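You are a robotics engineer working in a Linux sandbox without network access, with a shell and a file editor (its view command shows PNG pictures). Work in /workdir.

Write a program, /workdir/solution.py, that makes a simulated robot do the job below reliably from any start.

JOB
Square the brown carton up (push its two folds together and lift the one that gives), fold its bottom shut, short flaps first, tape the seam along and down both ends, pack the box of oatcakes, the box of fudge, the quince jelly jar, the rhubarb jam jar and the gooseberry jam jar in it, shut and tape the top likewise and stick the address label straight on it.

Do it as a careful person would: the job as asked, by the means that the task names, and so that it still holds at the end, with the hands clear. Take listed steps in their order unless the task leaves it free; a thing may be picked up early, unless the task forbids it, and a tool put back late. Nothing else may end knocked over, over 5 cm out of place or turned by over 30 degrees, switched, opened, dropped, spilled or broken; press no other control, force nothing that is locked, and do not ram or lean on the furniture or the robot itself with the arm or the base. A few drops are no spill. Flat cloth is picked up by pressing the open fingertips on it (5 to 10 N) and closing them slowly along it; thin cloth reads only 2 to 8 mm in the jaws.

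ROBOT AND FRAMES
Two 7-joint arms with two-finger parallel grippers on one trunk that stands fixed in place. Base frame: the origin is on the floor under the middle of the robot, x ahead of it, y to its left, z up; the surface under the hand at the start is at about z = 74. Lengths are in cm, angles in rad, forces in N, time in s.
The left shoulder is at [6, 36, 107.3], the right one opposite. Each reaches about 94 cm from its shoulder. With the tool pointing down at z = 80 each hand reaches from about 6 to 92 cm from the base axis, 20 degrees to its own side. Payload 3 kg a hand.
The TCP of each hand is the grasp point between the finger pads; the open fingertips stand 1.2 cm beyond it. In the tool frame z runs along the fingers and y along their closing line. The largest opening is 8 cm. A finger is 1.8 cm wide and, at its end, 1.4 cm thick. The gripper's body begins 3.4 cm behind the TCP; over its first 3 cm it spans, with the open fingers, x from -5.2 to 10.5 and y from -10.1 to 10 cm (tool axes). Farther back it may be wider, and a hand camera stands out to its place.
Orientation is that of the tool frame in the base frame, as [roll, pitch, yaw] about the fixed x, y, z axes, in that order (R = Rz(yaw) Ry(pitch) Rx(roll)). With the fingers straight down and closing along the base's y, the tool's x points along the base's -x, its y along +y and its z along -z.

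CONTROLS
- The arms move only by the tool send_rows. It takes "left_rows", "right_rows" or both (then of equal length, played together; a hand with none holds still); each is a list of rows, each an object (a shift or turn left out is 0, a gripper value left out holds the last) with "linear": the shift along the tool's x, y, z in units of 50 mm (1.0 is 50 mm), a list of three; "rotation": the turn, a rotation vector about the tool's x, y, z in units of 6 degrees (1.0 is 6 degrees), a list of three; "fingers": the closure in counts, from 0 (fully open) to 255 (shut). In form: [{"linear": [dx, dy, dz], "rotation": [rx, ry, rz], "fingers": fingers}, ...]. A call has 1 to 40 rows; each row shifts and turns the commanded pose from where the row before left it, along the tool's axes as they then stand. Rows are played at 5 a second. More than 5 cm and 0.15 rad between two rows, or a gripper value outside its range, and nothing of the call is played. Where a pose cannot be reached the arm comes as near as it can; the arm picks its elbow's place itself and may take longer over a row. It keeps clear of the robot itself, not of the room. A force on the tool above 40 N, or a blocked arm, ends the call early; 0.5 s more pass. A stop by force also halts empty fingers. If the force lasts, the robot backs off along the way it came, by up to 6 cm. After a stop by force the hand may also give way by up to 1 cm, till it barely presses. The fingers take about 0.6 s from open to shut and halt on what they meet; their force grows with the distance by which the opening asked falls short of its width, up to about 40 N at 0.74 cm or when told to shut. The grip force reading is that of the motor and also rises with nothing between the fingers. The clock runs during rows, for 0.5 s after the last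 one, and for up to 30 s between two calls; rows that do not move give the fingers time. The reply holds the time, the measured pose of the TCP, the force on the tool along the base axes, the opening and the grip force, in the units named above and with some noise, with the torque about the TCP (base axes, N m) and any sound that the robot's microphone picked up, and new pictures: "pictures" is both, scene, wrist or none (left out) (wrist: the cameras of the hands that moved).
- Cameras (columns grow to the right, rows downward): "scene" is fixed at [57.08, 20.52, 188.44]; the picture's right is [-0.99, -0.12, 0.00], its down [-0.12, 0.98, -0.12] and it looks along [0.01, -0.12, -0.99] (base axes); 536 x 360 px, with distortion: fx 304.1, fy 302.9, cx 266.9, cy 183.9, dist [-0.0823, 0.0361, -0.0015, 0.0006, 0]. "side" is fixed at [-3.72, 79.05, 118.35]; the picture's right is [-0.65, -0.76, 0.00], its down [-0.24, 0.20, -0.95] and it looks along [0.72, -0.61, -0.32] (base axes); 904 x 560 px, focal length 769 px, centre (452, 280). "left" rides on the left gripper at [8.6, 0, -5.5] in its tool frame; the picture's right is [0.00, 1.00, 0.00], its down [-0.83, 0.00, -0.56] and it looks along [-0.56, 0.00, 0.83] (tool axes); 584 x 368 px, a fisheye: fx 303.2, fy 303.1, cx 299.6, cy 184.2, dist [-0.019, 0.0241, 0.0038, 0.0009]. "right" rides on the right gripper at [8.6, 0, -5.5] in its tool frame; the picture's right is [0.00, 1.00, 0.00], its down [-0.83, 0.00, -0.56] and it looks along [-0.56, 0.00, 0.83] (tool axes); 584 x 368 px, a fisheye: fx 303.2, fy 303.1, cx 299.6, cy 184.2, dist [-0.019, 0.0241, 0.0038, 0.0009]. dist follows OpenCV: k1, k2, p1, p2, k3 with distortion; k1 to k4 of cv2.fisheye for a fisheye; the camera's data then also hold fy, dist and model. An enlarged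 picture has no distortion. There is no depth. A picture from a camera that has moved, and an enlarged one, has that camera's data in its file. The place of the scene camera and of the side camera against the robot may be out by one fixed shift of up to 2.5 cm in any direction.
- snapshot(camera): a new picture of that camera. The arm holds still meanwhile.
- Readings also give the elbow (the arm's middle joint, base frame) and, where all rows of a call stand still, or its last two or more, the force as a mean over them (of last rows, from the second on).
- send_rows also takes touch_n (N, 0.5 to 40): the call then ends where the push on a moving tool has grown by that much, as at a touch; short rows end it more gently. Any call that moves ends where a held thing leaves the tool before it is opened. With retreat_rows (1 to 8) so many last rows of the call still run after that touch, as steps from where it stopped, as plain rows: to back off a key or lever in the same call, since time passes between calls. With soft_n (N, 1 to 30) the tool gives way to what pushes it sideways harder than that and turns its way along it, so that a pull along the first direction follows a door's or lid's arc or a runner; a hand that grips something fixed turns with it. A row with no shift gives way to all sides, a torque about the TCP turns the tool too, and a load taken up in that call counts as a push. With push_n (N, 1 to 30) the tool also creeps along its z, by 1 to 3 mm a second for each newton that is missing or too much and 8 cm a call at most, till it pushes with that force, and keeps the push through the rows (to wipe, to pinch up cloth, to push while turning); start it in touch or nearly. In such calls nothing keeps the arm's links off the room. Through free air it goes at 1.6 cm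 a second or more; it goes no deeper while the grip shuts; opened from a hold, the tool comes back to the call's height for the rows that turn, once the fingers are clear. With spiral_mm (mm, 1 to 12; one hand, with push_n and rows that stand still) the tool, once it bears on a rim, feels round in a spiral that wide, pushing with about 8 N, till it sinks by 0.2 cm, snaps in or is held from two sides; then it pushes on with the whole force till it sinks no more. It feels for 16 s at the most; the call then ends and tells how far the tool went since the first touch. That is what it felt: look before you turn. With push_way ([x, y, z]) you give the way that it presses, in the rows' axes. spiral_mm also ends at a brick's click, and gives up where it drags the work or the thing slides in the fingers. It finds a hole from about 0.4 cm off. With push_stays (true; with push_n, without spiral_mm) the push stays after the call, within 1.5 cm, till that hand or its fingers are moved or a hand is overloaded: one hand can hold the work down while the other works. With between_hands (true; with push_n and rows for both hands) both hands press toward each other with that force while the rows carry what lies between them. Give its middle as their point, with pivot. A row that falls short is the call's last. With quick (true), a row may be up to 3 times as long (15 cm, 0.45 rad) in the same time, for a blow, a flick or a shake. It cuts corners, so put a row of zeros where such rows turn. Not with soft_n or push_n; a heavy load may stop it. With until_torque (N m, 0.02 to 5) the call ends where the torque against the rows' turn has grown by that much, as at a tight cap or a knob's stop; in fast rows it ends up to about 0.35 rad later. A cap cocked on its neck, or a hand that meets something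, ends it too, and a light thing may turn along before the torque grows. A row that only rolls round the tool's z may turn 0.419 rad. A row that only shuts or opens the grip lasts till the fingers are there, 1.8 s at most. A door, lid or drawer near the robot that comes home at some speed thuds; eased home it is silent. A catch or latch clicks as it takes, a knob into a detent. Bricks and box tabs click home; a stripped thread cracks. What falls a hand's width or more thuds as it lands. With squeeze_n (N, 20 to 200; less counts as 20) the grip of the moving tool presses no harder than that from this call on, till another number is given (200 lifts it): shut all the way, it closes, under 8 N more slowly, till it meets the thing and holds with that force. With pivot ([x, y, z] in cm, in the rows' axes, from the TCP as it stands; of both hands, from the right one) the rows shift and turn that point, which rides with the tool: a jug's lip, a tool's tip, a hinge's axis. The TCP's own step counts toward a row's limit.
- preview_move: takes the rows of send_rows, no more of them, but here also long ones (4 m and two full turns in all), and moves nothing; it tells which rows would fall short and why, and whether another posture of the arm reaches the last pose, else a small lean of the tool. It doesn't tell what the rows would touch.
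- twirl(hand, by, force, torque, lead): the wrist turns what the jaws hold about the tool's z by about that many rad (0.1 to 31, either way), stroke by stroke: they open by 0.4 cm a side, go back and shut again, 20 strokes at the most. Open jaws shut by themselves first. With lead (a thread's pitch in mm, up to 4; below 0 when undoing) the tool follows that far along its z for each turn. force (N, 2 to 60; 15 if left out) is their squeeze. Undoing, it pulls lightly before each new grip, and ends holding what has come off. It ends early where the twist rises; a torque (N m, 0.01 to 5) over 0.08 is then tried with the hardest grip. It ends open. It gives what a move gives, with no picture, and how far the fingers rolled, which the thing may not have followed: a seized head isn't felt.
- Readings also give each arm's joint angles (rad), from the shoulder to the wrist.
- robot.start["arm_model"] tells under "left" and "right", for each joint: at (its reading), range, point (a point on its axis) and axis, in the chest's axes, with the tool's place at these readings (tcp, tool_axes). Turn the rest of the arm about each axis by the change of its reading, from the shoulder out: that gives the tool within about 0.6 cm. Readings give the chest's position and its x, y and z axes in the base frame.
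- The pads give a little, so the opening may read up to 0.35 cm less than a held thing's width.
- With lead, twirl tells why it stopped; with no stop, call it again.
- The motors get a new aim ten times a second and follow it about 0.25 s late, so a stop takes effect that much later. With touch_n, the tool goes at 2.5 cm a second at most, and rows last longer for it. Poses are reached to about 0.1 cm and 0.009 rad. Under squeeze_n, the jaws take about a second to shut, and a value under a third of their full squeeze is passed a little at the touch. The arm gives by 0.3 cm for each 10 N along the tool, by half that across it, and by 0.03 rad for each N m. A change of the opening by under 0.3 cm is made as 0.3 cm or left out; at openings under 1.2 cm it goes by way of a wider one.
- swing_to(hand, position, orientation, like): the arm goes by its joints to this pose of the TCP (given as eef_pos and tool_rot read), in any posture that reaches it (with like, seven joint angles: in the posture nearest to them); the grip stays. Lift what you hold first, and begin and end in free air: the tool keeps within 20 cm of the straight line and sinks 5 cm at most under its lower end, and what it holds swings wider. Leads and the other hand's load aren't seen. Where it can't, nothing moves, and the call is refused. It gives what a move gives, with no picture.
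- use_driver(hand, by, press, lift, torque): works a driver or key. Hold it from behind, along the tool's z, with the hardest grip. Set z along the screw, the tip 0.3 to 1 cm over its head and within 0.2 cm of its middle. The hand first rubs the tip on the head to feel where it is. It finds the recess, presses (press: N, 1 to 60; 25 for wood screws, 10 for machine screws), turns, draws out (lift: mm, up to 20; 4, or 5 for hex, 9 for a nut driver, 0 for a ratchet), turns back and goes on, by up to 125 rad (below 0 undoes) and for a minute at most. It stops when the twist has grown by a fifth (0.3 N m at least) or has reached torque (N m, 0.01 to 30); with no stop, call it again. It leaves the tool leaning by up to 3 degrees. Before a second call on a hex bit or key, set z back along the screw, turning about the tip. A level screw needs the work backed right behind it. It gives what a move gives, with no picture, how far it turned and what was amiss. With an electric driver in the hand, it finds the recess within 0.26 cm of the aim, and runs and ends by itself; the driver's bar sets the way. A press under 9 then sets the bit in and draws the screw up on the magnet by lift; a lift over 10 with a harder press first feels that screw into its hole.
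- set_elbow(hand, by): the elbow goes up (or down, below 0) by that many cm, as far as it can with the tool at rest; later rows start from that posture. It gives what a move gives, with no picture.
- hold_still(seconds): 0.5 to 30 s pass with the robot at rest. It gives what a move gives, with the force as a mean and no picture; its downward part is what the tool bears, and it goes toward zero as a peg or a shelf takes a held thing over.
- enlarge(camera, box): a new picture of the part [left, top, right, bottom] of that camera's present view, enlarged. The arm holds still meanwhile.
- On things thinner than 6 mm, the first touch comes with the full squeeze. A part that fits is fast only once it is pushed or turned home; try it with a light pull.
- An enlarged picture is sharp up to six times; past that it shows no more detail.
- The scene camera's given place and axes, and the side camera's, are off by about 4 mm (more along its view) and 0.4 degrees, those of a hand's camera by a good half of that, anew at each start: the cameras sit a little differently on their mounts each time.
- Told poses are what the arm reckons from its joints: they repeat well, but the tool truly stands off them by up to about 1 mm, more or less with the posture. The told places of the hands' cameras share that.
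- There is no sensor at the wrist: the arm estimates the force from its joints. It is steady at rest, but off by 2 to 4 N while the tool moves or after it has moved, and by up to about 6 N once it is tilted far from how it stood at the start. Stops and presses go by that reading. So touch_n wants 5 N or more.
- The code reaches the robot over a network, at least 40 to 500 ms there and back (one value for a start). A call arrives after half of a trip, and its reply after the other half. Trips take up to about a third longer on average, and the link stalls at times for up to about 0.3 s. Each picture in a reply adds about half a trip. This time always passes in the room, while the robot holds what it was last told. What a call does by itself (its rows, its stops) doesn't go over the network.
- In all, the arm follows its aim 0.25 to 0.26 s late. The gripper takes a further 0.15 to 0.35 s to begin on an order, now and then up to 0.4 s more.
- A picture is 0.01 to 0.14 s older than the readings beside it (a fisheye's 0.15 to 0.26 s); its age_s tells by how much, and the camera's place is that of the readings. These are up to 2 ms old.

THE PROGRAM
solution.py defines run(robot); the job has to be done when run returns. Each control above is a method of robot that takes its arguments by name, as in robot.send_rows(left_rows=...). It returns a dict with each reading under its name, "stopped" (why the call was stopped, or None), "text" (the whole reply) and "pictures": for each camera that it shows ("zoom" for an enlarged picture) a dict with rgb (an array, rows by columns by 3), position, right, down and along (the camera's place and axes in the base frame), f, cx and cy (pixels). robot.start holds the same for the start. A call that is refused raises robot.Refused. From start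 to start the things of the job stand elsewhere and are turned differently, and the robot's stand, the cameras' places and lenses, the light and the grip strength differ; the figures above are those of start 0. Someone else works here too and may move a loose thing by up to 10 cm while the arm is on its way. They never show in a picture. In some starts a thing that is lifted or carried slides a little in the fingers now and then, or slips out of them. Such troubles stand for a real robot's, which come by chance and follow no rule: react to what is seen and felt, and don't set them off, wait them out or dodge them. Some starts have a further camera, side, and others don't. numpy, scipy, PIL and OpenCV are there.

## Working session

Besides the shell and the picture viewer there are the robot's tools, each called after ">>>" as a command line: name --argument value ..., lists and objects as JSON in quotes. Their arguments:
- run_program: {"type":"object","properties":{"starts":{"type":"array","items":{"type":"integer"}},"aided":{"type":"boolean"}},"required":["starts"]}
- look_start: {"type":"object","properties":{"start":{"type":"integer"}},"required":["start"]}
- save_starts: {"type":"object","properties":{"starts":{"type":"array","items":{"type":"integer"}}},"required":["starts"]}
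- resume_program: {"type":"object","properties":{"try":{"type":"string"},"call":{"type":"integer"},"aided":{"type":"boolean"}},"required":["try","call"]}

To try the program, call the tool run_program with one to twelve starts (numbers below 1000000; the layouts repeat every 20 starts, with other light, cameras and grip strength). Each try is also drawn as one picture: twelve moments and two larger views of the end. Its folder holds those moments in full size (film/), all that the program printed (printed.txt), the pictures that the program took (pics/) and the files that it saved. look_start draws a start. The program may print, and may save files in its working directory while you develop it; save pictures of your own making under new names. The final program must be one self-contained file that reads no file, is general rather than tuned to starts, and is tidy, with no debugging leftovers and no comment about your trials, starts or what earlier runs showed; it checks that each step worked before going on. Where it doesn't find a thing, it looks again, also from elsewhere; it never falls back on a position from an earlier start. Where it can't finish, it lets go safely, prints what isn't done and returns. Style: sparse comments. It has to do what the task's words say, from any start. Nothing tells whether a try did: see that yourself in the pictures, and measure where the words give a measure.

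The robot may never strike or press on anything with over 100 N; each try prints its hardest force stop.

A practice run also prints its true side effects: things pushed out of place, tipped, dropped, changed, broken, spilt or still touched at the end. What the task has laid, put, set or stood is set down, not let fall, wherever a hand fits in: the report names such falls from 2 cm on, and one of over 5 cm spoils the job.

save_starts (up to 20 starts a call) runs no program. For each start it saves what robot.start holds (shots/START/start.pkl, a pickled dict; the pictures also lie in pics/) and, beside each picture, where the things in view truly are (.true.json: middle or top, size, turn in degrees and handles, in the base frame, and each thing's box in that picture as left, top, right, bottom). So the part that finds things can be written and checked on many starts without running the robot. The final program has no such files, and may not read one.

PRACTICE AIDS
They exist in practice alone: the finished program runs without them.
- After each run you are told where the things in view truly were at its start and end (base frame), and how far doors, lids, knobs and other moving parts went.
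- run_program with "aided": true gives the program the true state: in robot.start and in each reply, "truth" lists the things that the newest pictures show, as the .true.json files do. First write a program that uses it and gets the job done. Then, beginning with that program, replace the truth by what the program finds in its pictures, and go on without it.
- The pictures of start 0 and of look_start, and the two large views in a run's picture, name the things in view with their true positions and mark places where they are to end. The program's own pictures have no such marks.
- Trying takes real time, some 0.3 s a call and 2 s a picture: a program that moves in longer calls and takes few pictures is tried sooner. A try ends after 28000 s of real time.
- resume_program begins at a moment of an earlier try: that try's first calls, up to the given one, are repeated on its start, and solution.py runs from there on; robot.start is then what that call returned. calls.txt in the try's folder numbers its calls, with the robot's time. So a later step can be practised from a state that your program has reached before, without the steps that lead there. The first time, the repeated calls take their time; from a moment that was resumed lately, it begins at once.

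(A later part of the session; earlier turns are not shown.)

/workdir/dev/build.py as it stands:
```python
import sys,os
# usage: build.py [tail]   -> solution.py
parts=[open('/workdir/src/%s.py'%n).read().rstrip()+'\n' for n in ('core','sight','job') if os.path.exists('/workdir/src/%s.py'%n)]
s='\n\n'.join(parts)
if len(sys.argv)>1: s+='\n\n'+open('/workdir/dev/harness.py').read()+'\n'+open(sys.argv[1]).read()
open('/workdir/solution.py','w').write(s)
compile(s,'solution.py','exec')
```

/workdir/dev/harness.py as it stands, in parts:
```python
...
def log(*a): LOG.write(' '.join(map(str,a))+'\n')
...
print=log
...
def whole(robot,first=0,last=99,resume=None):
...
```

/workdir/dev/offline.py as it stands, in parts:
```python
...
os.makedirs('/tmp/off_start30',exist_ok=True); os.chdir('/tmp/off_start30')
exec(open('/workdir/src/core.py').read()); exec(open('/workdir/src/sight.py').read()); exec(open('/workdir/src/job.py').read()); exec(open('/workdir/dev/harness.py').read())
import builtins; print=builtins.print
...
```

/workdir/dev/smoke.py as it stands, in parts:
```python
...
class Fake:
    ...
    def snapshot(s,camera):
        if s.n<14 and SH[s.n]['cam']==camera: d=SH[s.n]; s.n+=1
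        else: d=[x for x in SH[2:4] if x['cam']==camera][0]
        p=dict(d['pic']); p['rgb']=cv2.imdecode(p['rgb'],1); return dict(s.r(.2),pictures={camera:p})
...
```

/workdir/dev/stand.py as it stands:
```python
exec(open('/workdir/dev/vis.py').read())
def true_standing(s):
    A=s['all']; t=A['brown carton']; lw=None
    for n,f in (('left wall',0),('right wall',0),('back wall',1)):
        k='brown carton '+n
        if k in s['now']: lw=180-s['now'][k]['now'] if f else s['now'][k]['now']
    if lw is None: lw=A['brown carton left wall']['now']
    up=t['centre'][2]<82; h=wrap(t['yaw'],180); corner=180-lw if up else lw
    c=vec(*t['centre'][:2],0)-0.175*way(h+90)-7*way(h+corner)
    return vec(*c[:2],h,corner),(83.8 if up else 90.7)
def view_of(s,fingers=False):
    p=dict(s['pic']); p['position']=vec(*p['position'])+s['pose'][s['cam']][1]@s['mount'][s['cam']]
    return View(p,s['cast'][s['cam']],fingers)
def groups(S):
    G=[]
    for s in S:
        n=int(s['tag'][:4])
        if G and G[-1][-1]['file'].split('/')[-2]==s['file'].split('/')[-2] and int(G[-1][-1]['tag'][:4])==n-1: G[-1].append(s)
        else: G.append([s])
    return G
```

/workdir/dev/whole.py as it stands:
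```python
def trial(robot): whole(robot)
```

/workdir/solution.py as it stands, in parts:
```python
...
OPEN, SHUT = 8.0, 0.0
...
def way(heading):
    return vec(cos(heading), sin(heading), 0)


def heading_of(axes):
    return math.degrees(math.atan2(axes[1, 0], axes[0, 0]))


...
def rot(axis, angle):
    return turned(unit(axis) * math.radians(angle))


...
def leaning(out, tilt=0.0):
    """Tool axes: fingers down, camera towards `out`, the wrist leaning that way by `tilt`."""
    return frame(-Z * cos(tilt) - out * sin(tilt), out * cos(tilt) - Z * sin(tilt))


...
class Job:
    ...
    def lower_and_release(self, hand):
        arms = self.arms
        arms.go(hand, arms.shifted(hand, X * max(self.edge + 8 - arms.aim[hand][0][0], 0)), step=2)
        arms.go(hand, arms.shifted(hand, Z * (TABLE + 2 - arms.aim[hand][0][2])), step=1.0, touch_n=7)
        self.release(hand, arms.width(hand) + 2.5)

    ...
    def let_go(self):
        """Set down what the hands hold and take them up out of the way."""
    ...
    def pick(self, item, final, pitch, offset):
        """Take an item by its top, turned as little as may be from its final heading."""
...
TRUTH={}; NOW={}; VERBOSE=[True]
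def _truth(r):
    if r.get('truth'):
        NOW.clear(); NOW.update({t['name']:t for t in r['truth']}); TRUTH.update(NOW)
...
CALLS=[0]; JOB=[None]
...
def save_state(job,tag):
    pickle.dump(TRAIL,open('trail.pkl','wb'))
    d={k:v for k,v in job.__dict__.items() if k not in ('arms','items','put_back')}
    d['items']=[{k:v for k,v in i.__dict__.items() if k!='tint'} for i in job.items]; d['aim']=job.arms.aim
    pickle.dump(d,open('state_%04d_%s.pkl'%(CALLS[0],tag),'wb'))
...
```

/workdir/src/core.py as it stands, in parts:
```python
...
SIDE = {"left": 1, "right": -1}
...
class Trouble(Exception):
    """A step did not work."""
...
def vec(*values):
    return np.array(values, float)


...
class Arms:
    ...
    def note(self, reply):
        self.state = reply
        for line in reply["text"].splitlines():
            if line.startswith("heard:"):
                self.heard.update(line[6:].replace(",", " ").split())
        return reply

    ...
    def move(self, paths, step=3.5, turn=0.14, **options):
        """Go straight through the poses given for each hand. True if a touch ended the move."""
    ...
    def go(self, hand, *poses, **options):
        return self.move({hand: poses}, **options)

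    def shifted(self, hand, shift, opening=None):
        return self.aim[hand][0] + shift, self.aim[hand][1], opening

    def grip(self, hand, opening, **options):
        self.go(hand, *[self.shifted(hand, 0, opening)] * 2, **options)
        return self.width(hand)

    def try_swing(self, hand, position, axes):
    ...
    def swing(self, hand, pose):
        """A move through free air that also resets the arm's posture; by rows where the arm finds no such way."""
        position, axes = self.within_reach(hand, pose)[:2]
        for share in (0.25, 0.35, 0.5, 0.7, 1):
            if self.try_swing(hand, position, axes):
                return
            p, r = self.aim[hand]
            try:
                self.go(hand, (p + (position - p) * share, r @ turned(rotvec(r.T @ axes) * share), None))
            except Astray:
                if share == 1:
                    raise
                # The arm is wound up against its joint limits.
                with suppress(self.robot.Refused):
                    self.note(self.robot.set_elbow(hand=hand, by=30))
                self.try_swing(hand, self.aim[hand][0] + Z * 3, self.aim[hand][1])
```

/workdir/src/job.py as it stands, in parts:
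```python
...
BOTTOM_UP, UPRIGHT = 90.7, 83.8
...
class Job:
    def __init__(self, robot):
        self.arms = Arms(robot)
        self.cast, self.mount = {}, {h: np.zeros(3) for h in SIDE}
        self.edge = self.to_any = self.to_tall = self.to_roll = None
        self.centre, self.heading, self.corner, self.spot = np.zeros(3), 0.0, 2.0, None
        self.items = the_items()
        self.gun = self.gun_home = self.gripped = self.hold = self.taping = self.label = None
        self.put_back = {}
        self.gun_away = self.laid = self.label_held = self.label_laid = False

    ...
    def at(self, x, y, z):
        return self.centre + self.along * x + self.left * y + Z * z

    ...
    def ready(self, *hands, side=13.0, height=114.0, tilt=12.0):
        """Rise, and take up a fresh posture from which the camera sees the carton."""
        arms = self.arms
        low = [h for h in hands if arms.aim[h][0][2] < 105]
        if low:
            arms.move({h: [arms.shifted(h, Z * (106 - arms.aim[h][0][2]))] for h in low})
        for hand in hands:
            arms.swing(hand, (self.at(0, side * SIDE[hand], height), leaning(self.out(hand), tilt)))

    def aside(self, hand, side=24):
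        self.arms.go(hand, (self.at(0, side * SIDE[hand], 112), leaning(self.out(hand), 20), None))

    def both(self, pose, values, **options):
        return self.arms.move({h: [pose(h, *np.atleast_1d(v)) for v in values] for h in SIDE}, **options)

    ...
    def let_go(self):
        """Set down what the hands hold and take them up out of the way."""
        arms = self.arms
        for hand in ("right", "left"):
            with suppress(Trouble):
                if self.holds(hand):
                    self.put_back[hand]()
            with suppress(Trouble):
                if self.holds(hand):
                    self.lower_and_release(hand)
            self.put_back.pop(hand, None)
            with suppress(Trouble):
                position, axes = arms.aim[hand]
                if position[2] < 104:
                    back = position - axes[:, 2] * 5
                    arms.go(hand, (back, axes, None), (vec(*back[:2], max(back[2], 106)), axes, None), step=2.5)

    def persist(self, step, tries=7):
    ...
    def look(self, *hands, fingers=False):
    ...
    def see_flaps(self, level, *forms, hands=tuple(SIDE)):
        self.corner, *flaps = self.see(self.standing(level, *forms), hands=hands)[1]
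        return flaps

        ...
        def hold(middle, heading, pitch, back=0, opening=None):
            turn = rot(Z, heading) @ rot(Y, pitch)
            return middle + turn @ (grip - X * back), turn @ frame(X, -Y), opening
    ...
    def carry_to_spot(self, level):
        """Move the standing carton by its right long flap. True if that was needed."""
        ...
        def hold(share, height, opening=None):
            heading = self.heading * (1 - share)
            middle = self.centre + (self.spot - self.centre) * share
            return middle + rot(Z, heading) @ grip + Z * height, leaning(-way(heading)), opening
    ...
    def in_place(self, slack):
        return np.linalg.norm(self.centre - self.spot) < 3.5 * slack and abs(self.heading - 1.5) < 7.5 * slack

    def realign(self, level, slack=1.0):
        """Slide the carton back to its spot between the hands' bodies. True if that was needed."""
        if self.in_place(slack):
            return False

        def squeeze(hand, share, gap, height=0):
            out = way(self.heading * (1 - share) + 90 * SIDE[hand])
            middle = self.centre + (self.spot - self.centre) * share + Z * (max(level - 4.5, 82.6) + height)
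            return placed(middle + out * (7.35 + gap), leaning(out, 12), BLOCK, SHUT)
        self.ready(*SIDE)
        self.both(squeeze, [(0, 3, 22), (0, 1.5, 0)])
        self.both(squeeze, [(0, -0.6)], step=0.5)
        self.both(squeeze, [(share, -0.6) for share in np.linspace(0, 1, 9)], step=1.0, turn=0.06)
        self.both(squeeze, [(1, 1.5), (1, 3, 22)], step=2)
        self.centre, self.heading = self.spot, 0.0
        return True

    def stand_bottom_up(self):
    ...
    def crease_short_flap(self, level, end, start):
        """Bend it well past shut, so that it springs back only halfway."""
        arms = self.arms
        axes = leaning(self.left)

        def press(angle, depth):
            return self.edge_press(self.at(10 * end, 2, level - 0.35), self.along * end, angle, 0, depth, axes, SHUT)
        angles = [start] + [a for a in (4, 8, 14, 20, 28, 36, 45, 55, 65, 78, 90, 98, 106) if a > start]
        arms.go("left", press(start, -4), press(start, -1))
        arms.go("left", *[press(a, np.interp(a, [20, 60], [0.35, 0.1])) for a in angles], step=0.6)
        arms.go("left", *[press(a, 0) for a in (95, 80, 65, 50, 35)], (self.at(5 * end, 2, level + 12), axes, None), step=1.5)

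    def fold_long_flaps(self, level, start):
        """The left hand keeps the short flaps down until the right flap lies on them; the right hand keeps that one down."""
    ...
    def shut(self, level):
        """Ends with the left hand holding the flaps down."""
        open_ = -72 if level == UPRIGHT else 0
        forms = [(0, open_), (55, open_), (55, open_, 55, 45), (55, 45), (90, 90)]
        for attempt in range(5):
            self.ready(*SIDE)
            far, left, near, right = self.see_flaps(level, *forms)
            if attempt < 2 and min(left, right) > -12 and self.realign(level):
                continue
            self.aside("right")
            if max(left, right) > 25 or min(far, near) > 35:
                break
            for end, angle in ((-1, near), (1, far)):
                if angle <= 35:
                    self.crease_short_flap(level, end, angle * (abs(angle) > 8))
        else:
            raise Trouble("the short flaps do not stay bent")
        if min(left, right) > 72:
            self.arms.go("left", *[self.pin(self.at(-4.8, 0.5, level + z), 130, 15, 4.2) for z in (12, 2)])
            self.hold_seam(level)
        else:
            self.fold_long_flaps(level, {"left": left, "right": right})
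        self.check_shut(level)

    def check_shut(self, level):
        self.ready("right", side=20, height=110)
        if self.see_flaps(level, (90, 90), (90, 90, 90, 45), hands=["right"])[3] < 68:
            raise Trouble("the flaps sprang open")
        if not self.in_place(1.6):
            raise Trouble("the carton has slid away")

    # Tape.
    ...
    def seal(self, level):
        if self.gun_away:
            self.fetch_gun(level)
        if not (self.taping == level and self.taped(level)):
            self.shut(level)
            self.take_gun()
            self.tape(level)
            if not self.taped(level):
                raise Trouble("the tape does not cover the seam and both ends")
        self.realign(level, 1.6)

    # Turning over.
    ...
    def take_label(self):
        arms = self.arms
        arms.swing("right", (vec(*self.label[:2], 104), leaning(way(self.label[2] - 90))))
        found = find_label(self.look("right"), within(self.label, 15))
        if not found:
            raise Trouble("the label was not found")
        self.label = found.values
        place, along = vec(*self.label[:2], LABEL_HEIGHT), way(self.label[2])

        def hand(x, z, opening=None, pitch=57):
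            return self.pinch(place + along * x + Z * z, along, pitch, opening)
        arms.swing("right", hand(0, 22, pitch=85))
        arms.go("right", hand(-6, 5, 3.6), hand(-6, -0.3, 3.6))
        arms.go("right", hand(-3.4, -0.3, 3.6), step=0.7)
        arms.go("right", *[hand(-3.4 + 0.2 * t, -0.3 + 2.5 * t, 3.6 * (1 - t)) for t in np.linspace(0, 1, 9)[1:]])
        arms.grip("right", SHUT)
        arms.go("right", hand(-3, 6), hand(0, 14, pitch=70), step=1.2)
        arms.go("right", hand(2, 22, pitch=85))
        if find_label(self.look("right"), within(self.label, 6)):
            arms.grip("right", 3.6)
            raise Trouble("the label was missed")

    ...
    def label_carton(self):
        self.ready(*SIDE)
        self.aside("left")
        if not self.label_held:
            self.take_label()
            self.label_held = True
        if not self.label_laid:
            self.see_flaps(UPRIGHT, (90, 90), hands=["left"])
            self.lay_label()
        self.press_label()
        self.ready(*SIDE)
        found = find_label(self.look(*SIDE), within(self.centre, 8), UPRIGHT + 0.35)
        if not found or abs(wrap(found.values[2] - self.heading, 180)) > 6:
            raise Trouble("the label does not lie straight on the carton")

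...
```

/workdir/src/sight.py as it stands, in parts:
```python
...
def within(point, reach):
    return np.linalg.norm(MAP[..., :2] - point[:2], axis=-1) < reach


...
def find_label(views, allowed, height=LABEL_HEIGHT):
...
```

```bash
cd /workdir; f(){ grep -m1 -B$2 "$3" runs/078_start$1/log.txt | cut -c1-${4:-190} | sed 's/ cpu [0-9.]* | true//'; echo; }; f 47 9 "sprang" | cut -c1-175; f 69 2 sprang; f 79 2 sprang; f 51 2 sprang; f 63 6 RETRY; f 52 3 RETRY 230; f 54 7 RETRY 270
```

```text
#97 begin:1096 t=201 L[50.1  9.6 96.4] F[-2 -1  8] w4.14 | [57.3, 14.2, 85.9] 173.0/90 bb=88 bt=-2 fb=54 lb=89
#98 fold_long_flaps:1111 t=203 R[58.8  3.2 92.4] F[1 2 7] w4.22 | [57.3, 14.1, 85.9] 173.0/90 bb=89 fb=55
#99 fold_long_flaps:1113 t=207 L[50.8  6.9 93.4] F[ 2 -1  4] w4.18 | [57.3, 14.1, 85.9] 172.0/90 Bw=92 fb=84 lw=88
#100 hold_seam:1121 t=209 L[50.6  6.8 92.3] F[ 0 -2  5] w4.14 | [57.3, 14.1, 85.9] 172.0/90 Bw=92 lw=88
#101 hold_seam:1122 t=210
#102 fold_long_flaps:1115 t=212 R[ 58.1  -6.  104.4] F[-1  1  0] w4.24 | [57.3, 14.1, 85.9] 172.0/90 Bw=92 ft=2 lw=88
#103 ready:730 t=213 R[ 58.1  -6.1 106. ] F[-1  1  1] w4.24
#104 ready:732 t=215 R[ 53.6 -13.6 110. ] F[0 0 0] w4.24
SEE [54.96  6.48 -3.93] -> [55.93  6.91 -8.13] 0 [90. 87. 92. 89. 67.] [173 0.000 0.06] [57.3, 14.1, 85.9] 172.0/90 bb=90 bt=0 Bw=92 fb=90 ft=2 lb=90 lw=88 rb=90
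RETRY Trouble('the flaps sprang open') [('seal', 1444), ('shut', 1150), ('check_shut', 1155)] [173 0.000 0.06]

#102 ready:732 t=203 R[ 53.1 -20.1 110. ] F[ 2 -2  0] w4.22
SEE [54.17 -0.17 -2.81] -> [54.93 -0.27 -3.33] 0 [89. 91. 88. 89. 62.] [191 0.004 0.10] [55.7, 6.8, 85.9] 176.0/90 bb=90 Bw=92 fb=90 lb=90 lw=88 rb=90 rt=-0 rw=88
RETRY Trouble('the flaps sprang open') [('seal', 1444), ('shut', 1150), ('check_shut', 1155)] [191 0.004 0.10]

#339 ready:732 t=682 R[ 48.5 -13.4 110. ] F[2 0 1] w4.19
SEE [48.8   6.61 -0.9 ] -> [48.86  6.8  -0.1 ] 0 [93. 91. 90. 91. 44.] [127 0.000 0.21] [48.6, 14.2, 79.0] 0.0/90 bb=90 bt=90 Bw=92 ft=90 lb=90 lt=90 lw=88 rt=90
RETRY Trouble('the flaps sprang open') [('seal', 1444), ('shut', 1150), ('check_shut', 1155)] [127 0.000 0.21]

#133 ready:732 t=258 R[ 49.8 -10.6 110. ] F[1 1 1] w4.15 | [50.9, 16.2, 85.9] -180.0/90 bt=2 Bw=92 lw=88
SEE [49.22  9.36  1.67] -> [50.06  9.13 -1.06] 0 [91. 90. 89. 90. 63.] [141 0.009 0.05] [50.9, 16.2, 85.9] -180.0/90 bb=90 Bw=92 fb=90 lb=90 lw=88 rb=90 rt=-0 rw=88
RETRY Trouble('the flaps sprang open') [('seal', 1444), ('shut', 1150), ('check_shut', 1155)] [141 0.009 0.05]

#65 aside:735 t=124 R[ 58.4 -20.  112. ] F[-1  0  0] w4.24
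#66 crease_short_flap:1071 t=126 L[48.2  5.9 99.6] F[0 1 1] w0.00
#67 crease_short_flap:1072 t=133 L[55.5  5.9 90.5] F[0 0 6] w0.00 | [60.4, 9.9, 85.9] 170.0/90 bb=-2 ft=2 rb=103
#68 crease_short_flap:1073 t=136 L[ 53.5   5.9 102.8] F[ 0  2 -1] w0.00 | [60.4, 10.0, 85.9] 171.0/90 bb=-2 Bw=94 lw=86 rb=52 rw=86
#69 crease_short_flap:1071 t=138 L[68.7  5.8 99.6] F[0 1 2] w0.00 | [60.4, 10.0, 85.9] 171.0/90 bb=-2 Bw=94 lw=86 rb=52
#70 crease_short_flap:1072 t=144 L[62.2  5.5 93.7] F[-1  1  4] w0.99 | [60.8, 8.4, 85.9] 171.0/90 bb=-2 Bw=92 lb=72 lw=88 rb=52 rw=88 stopped in row 29 (left hand): the force on the tool pas
RETRY Trouble('stopped in row 29 (left hand): the force on the tool passed its limit at 44 N (the readings are from after the stop); the [('seal', 1444), ('shut', 1142), ('crease_short_flap'

#148 withdraw:1390 t=272 R[50.3 -8.  98.3] F[ 3 -3 -5] w2.19
HOLD True [ 0.26  0.   -0.02] pivot -3.8 true pivot -3.4 centre [-4.17  1.76  1.16] grip 34.0
#150 return_gun:1221 t=276 R[ 49.3 -23.2  83.8] F[2 0 0] w0.00 stopped in row 21 (right hand): the held thing left the tool; the commanded pose is now the measured one
RETRY Trouble('stopped in row 21 (right hand): the held thing left the tool; the commanded pose is now the measured one') [('seal', 1446), ('tape', 1421), ('withdraw', 1391), ('return_gun', 1221)] [205 0.000 0.07] [185 0.000 0.00]

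#398 take_label:1633 t=735 R[ 48.9 -44.6 104.6] F[ 1  1 -2] w8.00
#399 take_label:1634 t=740 R[ 42.2 -44.6  82.2] F[ 0 -4  2] w3.60 q3=-1.9
#400 take_label:1635 t=741 R[ 44.9 -44.6  82.3] F[ 0 -1  0] w3.62 q3=-2.0
#401 take_label:1636 t=744 R[ 45.  -44.6  84.7] F[1 0 0] w0.03 q3=-1.9
#402 take_label:1637 t=744
#403 take_label:1638 t=748 R[ 48.6 -44.6  96.7] F[2 0 0] w0.03 j6:0.00 q3=-1.3
#404 take_label:1639 t=749 R[ 48.7 -44.6  97.2] F[1 0 2] w0.03 j6:0.00 q3=-1.1 right hand out of reach, approached as far as the arm can: row 1 (row 1: joint 6 at its end (1 is at the shoulder); short by 2.3 cm and 0.07 rad)
RETRY Astray('a hand did not get where it was sent') [('label_carton', 1675), ('take_label', 1639)] [358 0.002 0.08] [238 0.256 0.00]
```

```bash
cd /workdir; grep -h "^#.*left the tool" runs/05[5-9]*/log.txt runs/06[3-9]*/log.txt runs/07[4-8]*/log.txt | sed -E 's/^#[0-9]* ([a-z_]*):[0-9]* t=[0-9]* [LR]\[([^]]*)\].*stopped in row ([0-9]*).*/\1 row \3 @ \2/' | awk '{print $1,$3,$NF}' | sort | tr '\n' ';'; echo; grep -A26 -m1 RETRY runs/078_start63/log.txt | grep -v "ready\|aside\|let_go\|holds" | cut -c1-165 | sed 's/ cpu [0-9.]* | true//'; grep -B12 -m1 RETRY runs/078_start63/log.txt | grep SEE | tail -1 | cut -c1-170
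```

```text
let_go 1 81.9;let_go 1 85.7;put_in 4 89.2;put_in 4 89.4;put_in 4 89.4;put_in 4 89.6;put_in 7 98.9;put_in 7 99.2;put_in 7 99.3;return_gun 10 105.9;return_gun 13 98.1;return_gun 21 80.;return_gun 21 83.8;take_gun 10 92.5;take_gun 11 92.5;take_gun 11 92.6;take_gun 12 85.6;take_gun 17 85.6;take_gun 6 85.2;take_gun 6 85.2;take_gun 6 85.5;take_gun 6 92.5;take_gun 6 92.6;take_gun 9 85.6;
RETRY Trouble('stopped in row 29 (left hand): the force on the tool passed its limit at 44 N (the readings are from after the stop); the [('seal', 1444), ('shut', 11
SEE [58.5   3.95 -0.4 ] -> [57.28  1.66 -7.17] 0 [88. 34.  3. 45. -4.] [459 0.001 0.13] [58.7, 8.6, 85.9] 173.0/90 bb=-2 bt=1 Bw=93 fb=1 ft=-1 lb=36 l
#78 realign:1024 t=158 L[58.8 14.5 80.6] F[-1  0  2] w0.00 R[ 55.6 -11.3  80.6] F[-1 -1  0] w0.00 | [58.7, 8.6, 85.9] 173.0/90 bb=-2
#79 realign:1025 t=159 L[58.8 12.8 80.8] F[-1  5 -2] w0.00 R[56.  -9.8 80.6] F[ -1 -16  -2] w0.00 | [58.4, 8.5, 85.9] 175.0/90 bb=2 Bw=92 fb=2 lw=88 the left forearm
#80 realign:1026 t=162 L[58.5 15.3 80.8] F[-4  8  2] w0.00 R[58.6 -7.4 80.7] F[  0 -12   0] w0.00 | [58.2, 11.1, 85.9] -179.0/89 Bw=89 ft=11 lw=91 the left forearm l
#81 realign:1027 t=165 L[ 58.5  18.6 102.6] F[0 0 0] w0.00 R[ 58.5 -10.6 102.6] F[0 0 0] w0.00 | [58.5, 9.6, 85.9] -179.0/90 lb=36 rb=52 the left forearm leant on so
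SEE [58.5  4.   0. ] -> [58.14  2.42  1.61] 0 [87. 56.  1. 57.  6.] [476 0.003 0.13] [58.5, 9.6, 85.9] -179.0/90 bb=1 bt=1 Bw=93 fb=0 ft=1 lb=36 lw=87
#88 fold_long_flaps:1102 t=174 L[58.1  6.1 97.7] F[0 0 1] w8.01
#89 fold_long_flaps:1103 t=175 L[58.1  6.1 92.1] F[-2  0  8] w7.93 | [60.2, 9.6, 85.9] -177.0/90 lb=58 rb=85
#90 begin:1095 t=177 R[62.4 -5.1 99.8] F[0 0 2] w4.21 | [60.3, 9.6, 85.9] -177.0/90 lb=45 rb=86
#91 begin:1096 t=180 L[58.1  6.2 91.8] F[0 0 1] w8.01 R[62.5 -1.6 98.3] F[ -3 -10  30] w4.21 | [60.3, 12.8, 85.5] -177.0/90 bb=6 bt=-20 Bw=92 ft=21 lb=46 lw=88 rb=85
#92 fold_long_flaps:1105 t=183 L[ 57.9  12.4 103.7] F[ 2 -1  0] w4.21 | [60.3, 12.8, 85.5] -177.0/90 bb=6 bt=-20 Bw=92 lb=46 lw=88 rb=85
#93 fold_long_flaps:1109 t=184 R[62.8 -1.2 98.6] F[-1 -3  8] w4.21 | [60.6, 14.0, 85.8] -176.0/90 bt=-11 lb=36 rb=61 stopped in row 3 (right hand): the force on the 
RETRY Trouble('stopped in row 3 (right hand): the force on the tool passed its limit at 52 N (the readings are from after the stop); the [('seal', 1444), ('shut', 11
SEE [58.43  3.95 -0.3 ] -> [58.5   3.95 -0.4 ] 0 [76.  1.  2.  1.  5.] [565 0.000 0.14] cpu 0.5 | true [60.3, 11.0, 85.9] 180.0/90 bb=0 Bw=104 fb=0 ft=0 lb=0 lw=76 rb=-0 
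```

```bash
cd /workdir; grep -m1 -o "the left forearm leant.*" runs/078_start63/log.txt; python3 - <<'EOF'
def edit(path,pairs):
    s=open(path).read()
    for a,b in pairs:
        assert s.count(a)==1,(a,s.count(a))
        s=s.replace(a,b)
    open(path,'w').write(s)
edit('src/core.py',[('''                # The arm is wound up against its joint limits.
                with suppress(self.robot.Refused):
                    self.note(self.robot.set_elbow(hand=hand, by=30))
                self.try_swing(hand, self.aim[hand][0] + Z * 3, self.aim[hand][1])
''','''                self.unwind(hand)

    def unwind(self, hand):
        """Free an arm that is wound up against its joint limits."""
        with suppress(self.robot.Refused):
            self.note(self.robot.set_elbow(hand=hand, by=30))
        self.try_swing(hand, self.aim[hand][0] + Z * 3, self.aim[hand][1])

    def rise(self, *hands):
        for _ in range(3):
            low = [h for h in hands if self.aim[h][0][2] < 105]
            try:
                return low and self.move({h: [self.shifted(h, Z * (106 - self.aim[h][0][2]))] for h in low})
            except Astray:
                for hand in low:
                    if self.aim[hand][0][2] < 105:
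                        self.unwind(hand)
''')])
edit('src/job.py',[('''        arms = self.arms
        low = [h for h in hands if arms.aim[h][0][2] < 105]
        if low:
            arms.move({h: [arms.shifted(h, Z * (106 - arms.aim[h][0][2]))] for h in low})
        for hand in hands:
            arms.swing(hand, (self.at''','''        self.arms.rise(*hands)
        for hand in hands:
            self.arms.swing(hand, (self.at'''),
('''                position, axes = arms.aim[hand]
                if position[2] < 104:
                    back = position - axes[:, 2] * 5
                    arms.go(hand, (back, axes, None), (vec(*back[:2], max(back[2], 106)), axes, None), step=2.5)
''','''                if arms.aim[hand][0][2] < 104:
                    arms.go(hand, arms.shifted(hand, -arms.aim[hand][1][:, 2] * 5), step=2.5)
            with suppress(Trouble):
                arms.rise(hand)
'''),
('''        for attempt in range(5):
            self.ready(*SIDE)
            far, left, near, right = self.see_flaps(level, *forms)
            if attempt < 2 and min(left, right) > -12 and self.realign(level):
                continue
            self.aside("right")
            if max(left, right) > 25 or min(far, near) > 35:
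                break
            for end, angle in ((-1, near), (1, far)):
                if angle <= 35:
                    self.crease_short_flap(level, end, angle * (abs(angle) > 8))
        else:
''','''        moves = 0
        for _ in range(8):
            self.ready(*SIDE)
            far, left, near, right = self.see_flaps(level, *forms)
            if moves < 2 and not self.in_place(1):
                moves += 1
                if min(left, right) > 25:
                    self.realign(level)
                    continue
                if abs(right) < 12 and self.carry_to_spot(level):
                    continue
            self.aside("right")
            upright = [(end, angle) for end, angle in ((-1, near), (1, far)) if angle < 20 or (level, end) not in self.creased]
            if max(left, right) > 25 or not upright:
                break
            # Creasing may turn the empty carton, so it is looked at again before the second flap.
            for end, angle in upright[:1 if level == BOTTOM_UP else 2]:
                self.crease_short_flap(level, end, angle * (angle < -8))
        else:
'''),
('''(self.at(5 * end, 2, level + 12), axes, None), step=1.5)
''','''(self.at(5 * end, 2, level + 12), axes, None), step=1.5)
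        self.creased.add((level, end))
'''),
('''        self.put_back = {}
''','''        self.put_back, self.creased = {}, set()
'''),
('''        if self.see_flaps(level, (90, 90), (90, 90, 90, 45), hands=["right"])[3] < 68:
            raise Trouble("the flaps sprang open")
''','''        self.see_flaps(level, (90, 90), hands=["right"])
'''),
('''    def realign(self, level, slack=1.0):
        """Slide the carton back to its spot between the hands' bodies. True if that was needed."""
        if self.in_place(slack):
            return False

''','''    def realign(self, level):
        """Slide the carton back to its spot between the hands' bodies."""
'''),
('''        self.both(squeeze, [(1, 1.5), (1, 3, 22)], step=2)
        self.centre, self.heading = self.spot, 0.0
        return True
''','''        self.both(squeeze, [(1, 1.5), (1, 3, 22)], step=2)
        self.centre, self.heading = self.spot, 0.0
'''),
('''        self.realign(level, 1.6)
''','''        if not self.in_place(1.6):
            self.realign(level)
'''),
('''        arms.go("right", hand(-3, 6), hand(0, 14, pitch=70), step=1.2)
        arms.go("right", hand(2, 22, pitch=85))
        if find_label(self.look("right"), within(self.label, 6)):
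            arms.grip("right", 3.6)
''','''        self.label_held = True
        with suppress(Astray):
            arms.go("right", hand(-3, 6), hand(0, 14, pitch=62), step=1.2)
        arms.rise("right")
        arms.swing("right", hand(2, 22, pitch=85))
        if find_label(self.look("right"), within(self.label, 6)):
            self.label_held = False
            arms.grip("right", 3.6)
'''),
('''            self.take_label()
            self.label_held = True
''','''            self.take_label()
''')])
EOF
ls runs/078_start54/state_* runs/078_start63/state_* runs/078_start51/state_* | xargs -n1 basename | tr '\n' ' '
cat > /tmp/t.py <<'EOF'
def trial(robot): whole(robot,8,9,resume=('078_start54',CALL))
EOF
c=$(ls runs/078_start54/state_*_8.pkl | sed 's/.*state_0*//; s/_8.pkl//'); sed -i "s/CALL/$c/" /tmp/t.py; echo $c; python3 dev/build.py dev/whole.py;  python3 dev/smoke.py 3 2>/dev/null | tail -2; python3 dev/build.py /tmp/t.py
```

```text
the left forearm leant on something, up to 23 N
state_0000_0.pkl state_0008_1.pkl state_0016_2.pkl state_0070_3.pkl state_0090_4.pkl state_0276_5.pkl state_0306_6.pkl state_0000_0.pkl state_0008_1.pkl state_0016_2.pkl state_0041_3.pkl state_0060_4.pkl state_0153_5.pkl state_0183_6.pkl state_0296_7.pkl state_0391_8.pkl state_0000_0.pkl state_0008_1.pkl state_0016_2.pkl state_0041_3.pkl state_0060_4.pkl 391
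=== STEP 8 sticking the label on call 347 t=692
=== END call 386 t=772
```

```bash
cd /workdir; sed -i 's/if abs(right) < 12 and self.carry_to_spot(level):/if level == BOTTOM_UP and abs(right) < 12 and self.carry_to_spot(level):/' src/job.py; python3 dev/build.py /tmp/t.py
```

```text
(no output)
```

>>> resume_program --try "runs/078_start54" --call 391 --aided true

```text
start 54: the program ran to its end; ended at 806 s after 40 calls; force stops 0; side effects: none; picture: runs/079_start54/film.png
truly, at the start (base frame, cm): brown carton middle [45.4, 5.7, 74.2], turned -90.0 degrees; box of oatcakes middle [45.3, 44.0, 77.4], turned -11.0 degrees; brown carton inside top [41.2, 5.7, 81.3], turned -90.0 degrees; box of fudge middle [50.5, 34.0, 77.1], turned -11.0 degrees; quince jelly jar middle [39.2, 25.3, 77.5], turned -11.0 degrees; rhubarb jam jar middle [48.2, 24.6, 77.5], turned -11.0 degrees; gooseberry jam jar middle [40.9, 34.2, 77.5], turned -11.0 degrees; address label middle [48.9, -44.3, 81.5], turned -90.0 degrees; brown carton back wall middle [45.5, -8.3, 75.1], turned to 178.0 degrees (shut 90.0, open 0.0); brown carton back top flap middle [53.8, -8.3, 75.1], turned to 0.0 degrees (shut 90.0, open 0.0); brown carton back bottom flap middle [37.1, -8.3, 75.1], turned to 0.0 degrees (shut 90.0, open 0.0); brown carton front top flap middle [53.8, 5.7, 74.2], turned to 0.0 degrees (shut 90.0, open 0.0); preserves tray middle [45.4, 33.8, 74.5], turned -11.0 degrees; brown carton left wall middle [45.5, 8.7, 74.8], turned to 2.0 degrees (shut 90.0, open 0.0); brown carton left top flap middle [53.4, 8.7, 74.8], turned to 0.0 degrees (shut 90.0, open 0.0); brown carton front bottom flap middle [37.1, 5.7, 74.2], turned to 0.0 degrees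 (shut 90.0, open 0.0)
truly, at the end (base frame, cm): brown carton middle [48.3, 13.5, 79.0], turned -7.0 degrees; box of oatcakes middle [42.6, 2.1, 77.7], turned 171.0 degrees; brown carton inside top [47.3, 6.4, 74.8], turned -7.0 degrees; box of fudge middle [52.5, 1.2, 77.5], turned -88.0 degrees; quince jelly jar middle [53.7, 7.5, 77.8], turned -13.0 degrees; rhubarb jam jar middle [47.9, 8.2, 77.4], turned -11.0 degrees; gooseberry jam jar middle [42.1, 9.0, 77.8], turned -58.0 degrees; address label middle [46.9, 3.5, 84.0], turned -99.0 degrees; brown carton back top flap middle [47.3, 2.7, 83.8], turned to 90.3 degrees (shut 90.0, open 0.0); brown carton front top flap middle [47.8, 9.9, 83.8], turned to 90.3 degrees (shut 90.0, open 0.0); brown carton right top flap middle [54.1, 5.4, 83.4], turned to 90.0 degrees (shut 90.0, open 0.0); brown carton left top flap middle [41.0, 7.3, 83.4], turned to 90.0 degrees (shut 90.0, open 0.0); brown carton back wall middle [46.9, -0.8, 79.0], turned to 91.9 degrees (shut 90.0, open 0.0); brown carton right wall middle [57.7, 5.0, 79.0], turned to 88.1 degrees (shut 90.0, open 0.0); brown carton left wall middle [37.5, 7.6, 79.0], turned to 88.1 degrees (shut 90.0, open 0.0); brown carton back bottom flap middle [47.3, 2.7, 74.2], turned to 90.0 degrees (shut 90.0, open 0.0)
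truly, parts that move: brown carton back wall turns from 90 (shut) to 0 (open) degrees: 178 at the start, 45 to 178 on the way, 91.9 at the end; brown carton back top flap turns from 90 (shut) to 0 (open) degrees: 0 at the start, -137 to 90.3 on the way, 90.3 at the end; brown carton back bottom flap turns from 90 (shut) to 0 (open) degrees: 0 at the start, -2 to 90.3 on the way, 90 at the end; brown carton front top flap turns from 90 (shut) to 0 (open) degrees: 0 at the start, -137.1 to 90.3 on the way, 90.3 at the end; brown carton left wall turns from 90 (shut) to 0 (open) degrees: 2 at the start, 2 to 135 on the way, 88.1 at the end; brown carton left top flap turns from 90 (shut) to 0 (open) degrees: 0 at the start, 0 to 104.2 on the way, 90 at the end; brown carton front bottom flap turns from 90 (shut) to 0 (open) degrees: 0 at the start, -1.2 to 90.3 on the way, 90 at the end; brown carton left bottom flap turns from 90 (shut) to 0 (open) degrees: 0 at the start, 0 to 102 on the way, 89.7 at the end
```

```bash
cd /workdir; cat > /tmp/b.py <<'EOF'
__name__='x'
exec(open('/workdir/dev/hold.py').read())
def load(f): return pickle.load(open(f,'rb'))
out=[]
for run,nm,call in (('078_start51','gooseberry jam jar',None),('078_start60','quince jelly jar',None)):
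    L=[l for l in open('/workdir/runs/%s/log.txt'%run) if 'left the tool' in l and 'put_in' in l and l[0]=='#']
    call=int(L[0].split()[0][1:]); print(L[0][:150])
    S=[load(f) for f in sorted(glob.glob('/workdir/runs/%s/shot_*'%run)) if call-3<int(f.split('_')[-3 if 'pick' in f or 'pack' in f else -4] if False else f.split('/')[-1].split('_')[2])<call+32]
    for s in S[:9]: print(s['tag'],s['cam'],{k:s['now'].get(nm,{}).get(k) for k in ('centre','tilt')})
    out+=[cv2.imdecode(s['pic']['rgb'],1)[...,::-1] for s in S if 'pick' in s['tag'] and int(s['tag'][:4])>call][:2]
print({k:v for k,v in S[0]['all'].items() if k in('preserves tray',nm)})
cv2.imwrite('/tmp/m.png',np.vstack([np.hstack(out[:2]),np.hstack(out[2:])]))
EOF
python3 /tmp/b.py
```

```text
#410 put_in:1573 t=745 L[47.4 42.4 99.2] F[0 0 1] w2.35 | [48.9, 15.7, 79.0] 2.0/90 bt=-69 Bw=92 ft=-70 heard: thud stopped in row 7 (left hand): the 
0416_pack left {'centre': [44.8, 48.7, 76.8], 'tilt': 97}
0417_pack right {'centre': [44.8, 48.7, 76.8], 'tilt': 97}
0421_pick left {'centre': [44.8, 48.7, 76.8], 'tilt': 97}
0424_pick left {'centre': [44.8, 48.7, 76.8], 'tilt': 97}
0427_pick left {'centre': [44.8, 48.7, 76.8], 'tilt': 97}
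0430_pick left {'centre': [44.8, 48.7, 76.8], 'tilt': 97}
0434_pack left {'centre': [44.8, 48.7, 76.8], 'tilt': 97}
0435_pack right {'centre': [44.8, 48.7, 76.8], 'tilt': 97}
0439_pick left {'centre': [44.8, 48.7, 76.8], 'tilt': 97}
#304 put_in:1573 t=569 L[54.4 37.6 99.3] F[2 0 2] w3.29 | [55.4, 12.6, 79.0] 2.0/90 bt=-69 Bw=91 ft=-71 heard: thud stopped in row 7 (left hand): the 
0310_pack left {'centre': [50.8, 84.8, 2.4], 'tilt': 90}
0311_pack right {'centre': [50.8, 84.8, 2.4], 'tilt': 90}
0315_pick left {'centre': [50.8, 84.8, 2.4], 'tilt': 90}
0318_pick left {'centre': [50.8, 84.8, 2.4], 'tilt': 90}
0321_pick left {'centre': [50.8, 84.8, 2.4], 'tilt': 90}
0324_pick left {'centre': [50.8, 84.8, 2.4], 'tilt': 90}
0328_pack left {'centre': [50.8, 84.8, 2.4], 'tilt': 90}
0329_pack right {'centre': [50.8, 84.8, 2.4], 'tilt': 90}
0333_pick left {'centre': [50.8, 84.8, 2.4], 'tilt': 90}
{'quince jelly jar': {'name': 'quince jelly jar', 'centre': [50.8, 84.8, 2.4], 'size': [4.8, 4.8, 6.2], 'yaw': -68.0, 'tilt': 90, 'foot_top_z': [-0.6, 5.4]}, 'preserves tray': {'name': 'preserves tray', 'centre': [64.7, 41.9, 74.5], 'size': [19.0, 28.0, 1.1], 'yaw': -41.0, 'tilt': 0, 'foot_top_z': [74.0, 75.1]}}
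```

View /tmp/m.png

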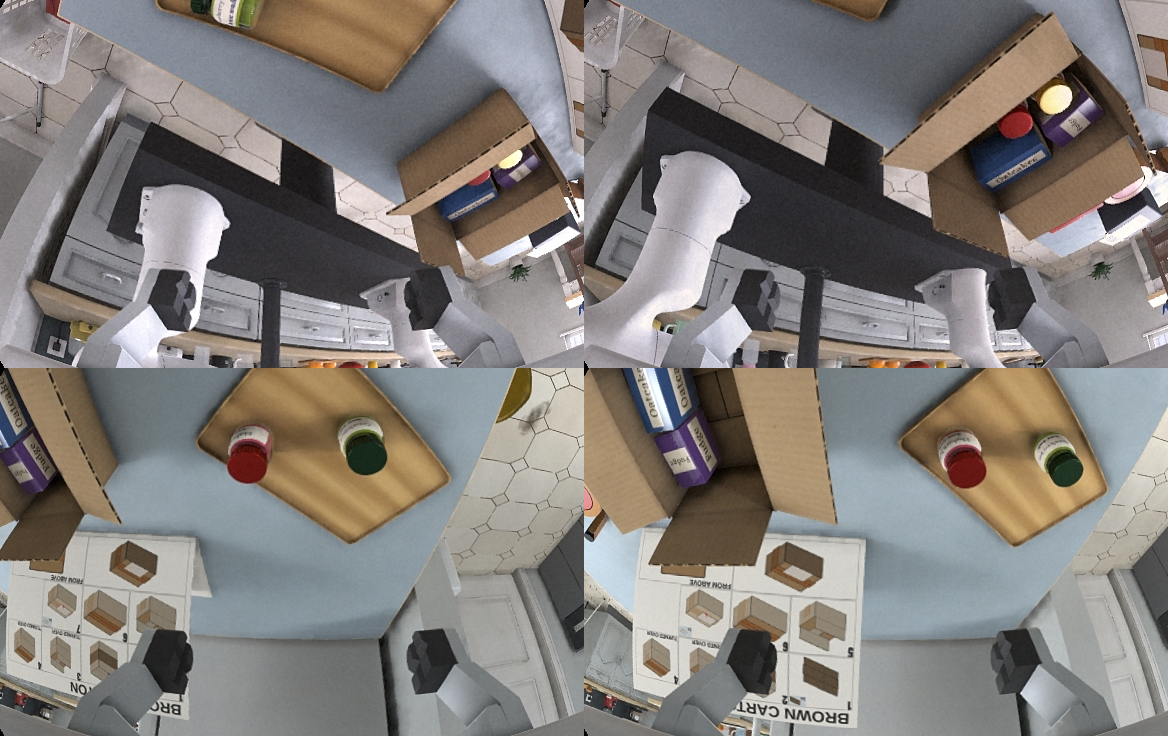

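```bash
cd /workdir; cat > /tmp/t.py <<'EOF'
def trial(robot):
    job=whole(robot,0,2); arms=job.arms; job.spot=job.centre.copy(); flat=job.centre.copy(); job.centre=vec(0,0,0)
    def state(item):
        _truth(robot._r.snapshot(camera='scene')); CALLS[0]+=1; t=TRUTH[item.name]; log('LAND',item.name,t['centre'],t['yaw'],t['tilt'],'from',item.pose); return t
    def lookout():
        for x,y in ((19,38),):
            arms.swing('left',(vec(job.edge+x,y,118),leaning(-X,-15))); job.look('left')
    def close(t):
        for heading in (180,90):
            arms.swing('left',(vec(*t['centre'][:2],99)+way(heading)*2,leaning(way(heading)))); job.look('left')
    for k,(item,slot) in enumerate(zip(job.items,[(0,0,1.3),(180,0,1.8),(180,17,0),(180,-15,0),(0,17,0)])):
        try:
            if item.length:
                for n in range(2):
                    job.pick(item,*slot); arms.go('left',arms.shifted('left',Z*17),step=3); arms.go('left',arms.shifted('left',Z*2,4.7),arms.shifted('left',Z*2,4.7)); arms.grip('left',OPEN); t=state(item)
                    if t['tilt']>20: lookout(); close(t); break
                else:
                    job.pick(item,*slot); arms.go('left',arms.shifted('left',Z*10),step=3); p=flat+X*(8*k-4)
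                    arms.go('left',(vec(*p[:2],92),leaning(Y),None)); job.lower_and_release('left'); arms.rise('left')
                continue
            job.pick(item,*slot); arms.go('left',arms.shifted('left',Z*3),step=2)
            p,R=arms.aim['left']; R2=R@rot(Y,52-slot[1]*0 if slot[1]<0 else 62); R2=leaning(way(heading_of(R)),-48 if slot[1]>0 else 42)
            arms.go('left',(p-Z*1.0,R2,None)); arms.grip('left',7); arms.go('left',arms.shifted('left',-R2[:,2]*6)); arms.rise('left')
            t=state(item)
            if t['centre'][2]>70: lookout(); close(t)
        except Trouble as e: log('TROUBLE',e); job.let_go()
    job.centre=flat; save_state(job,'lying')
EOF
python3 dev/build.py /tmp/t.py; python3 -c "import ast;ast.parse(open('solution.py').read())"
```

```text
(no output)
```

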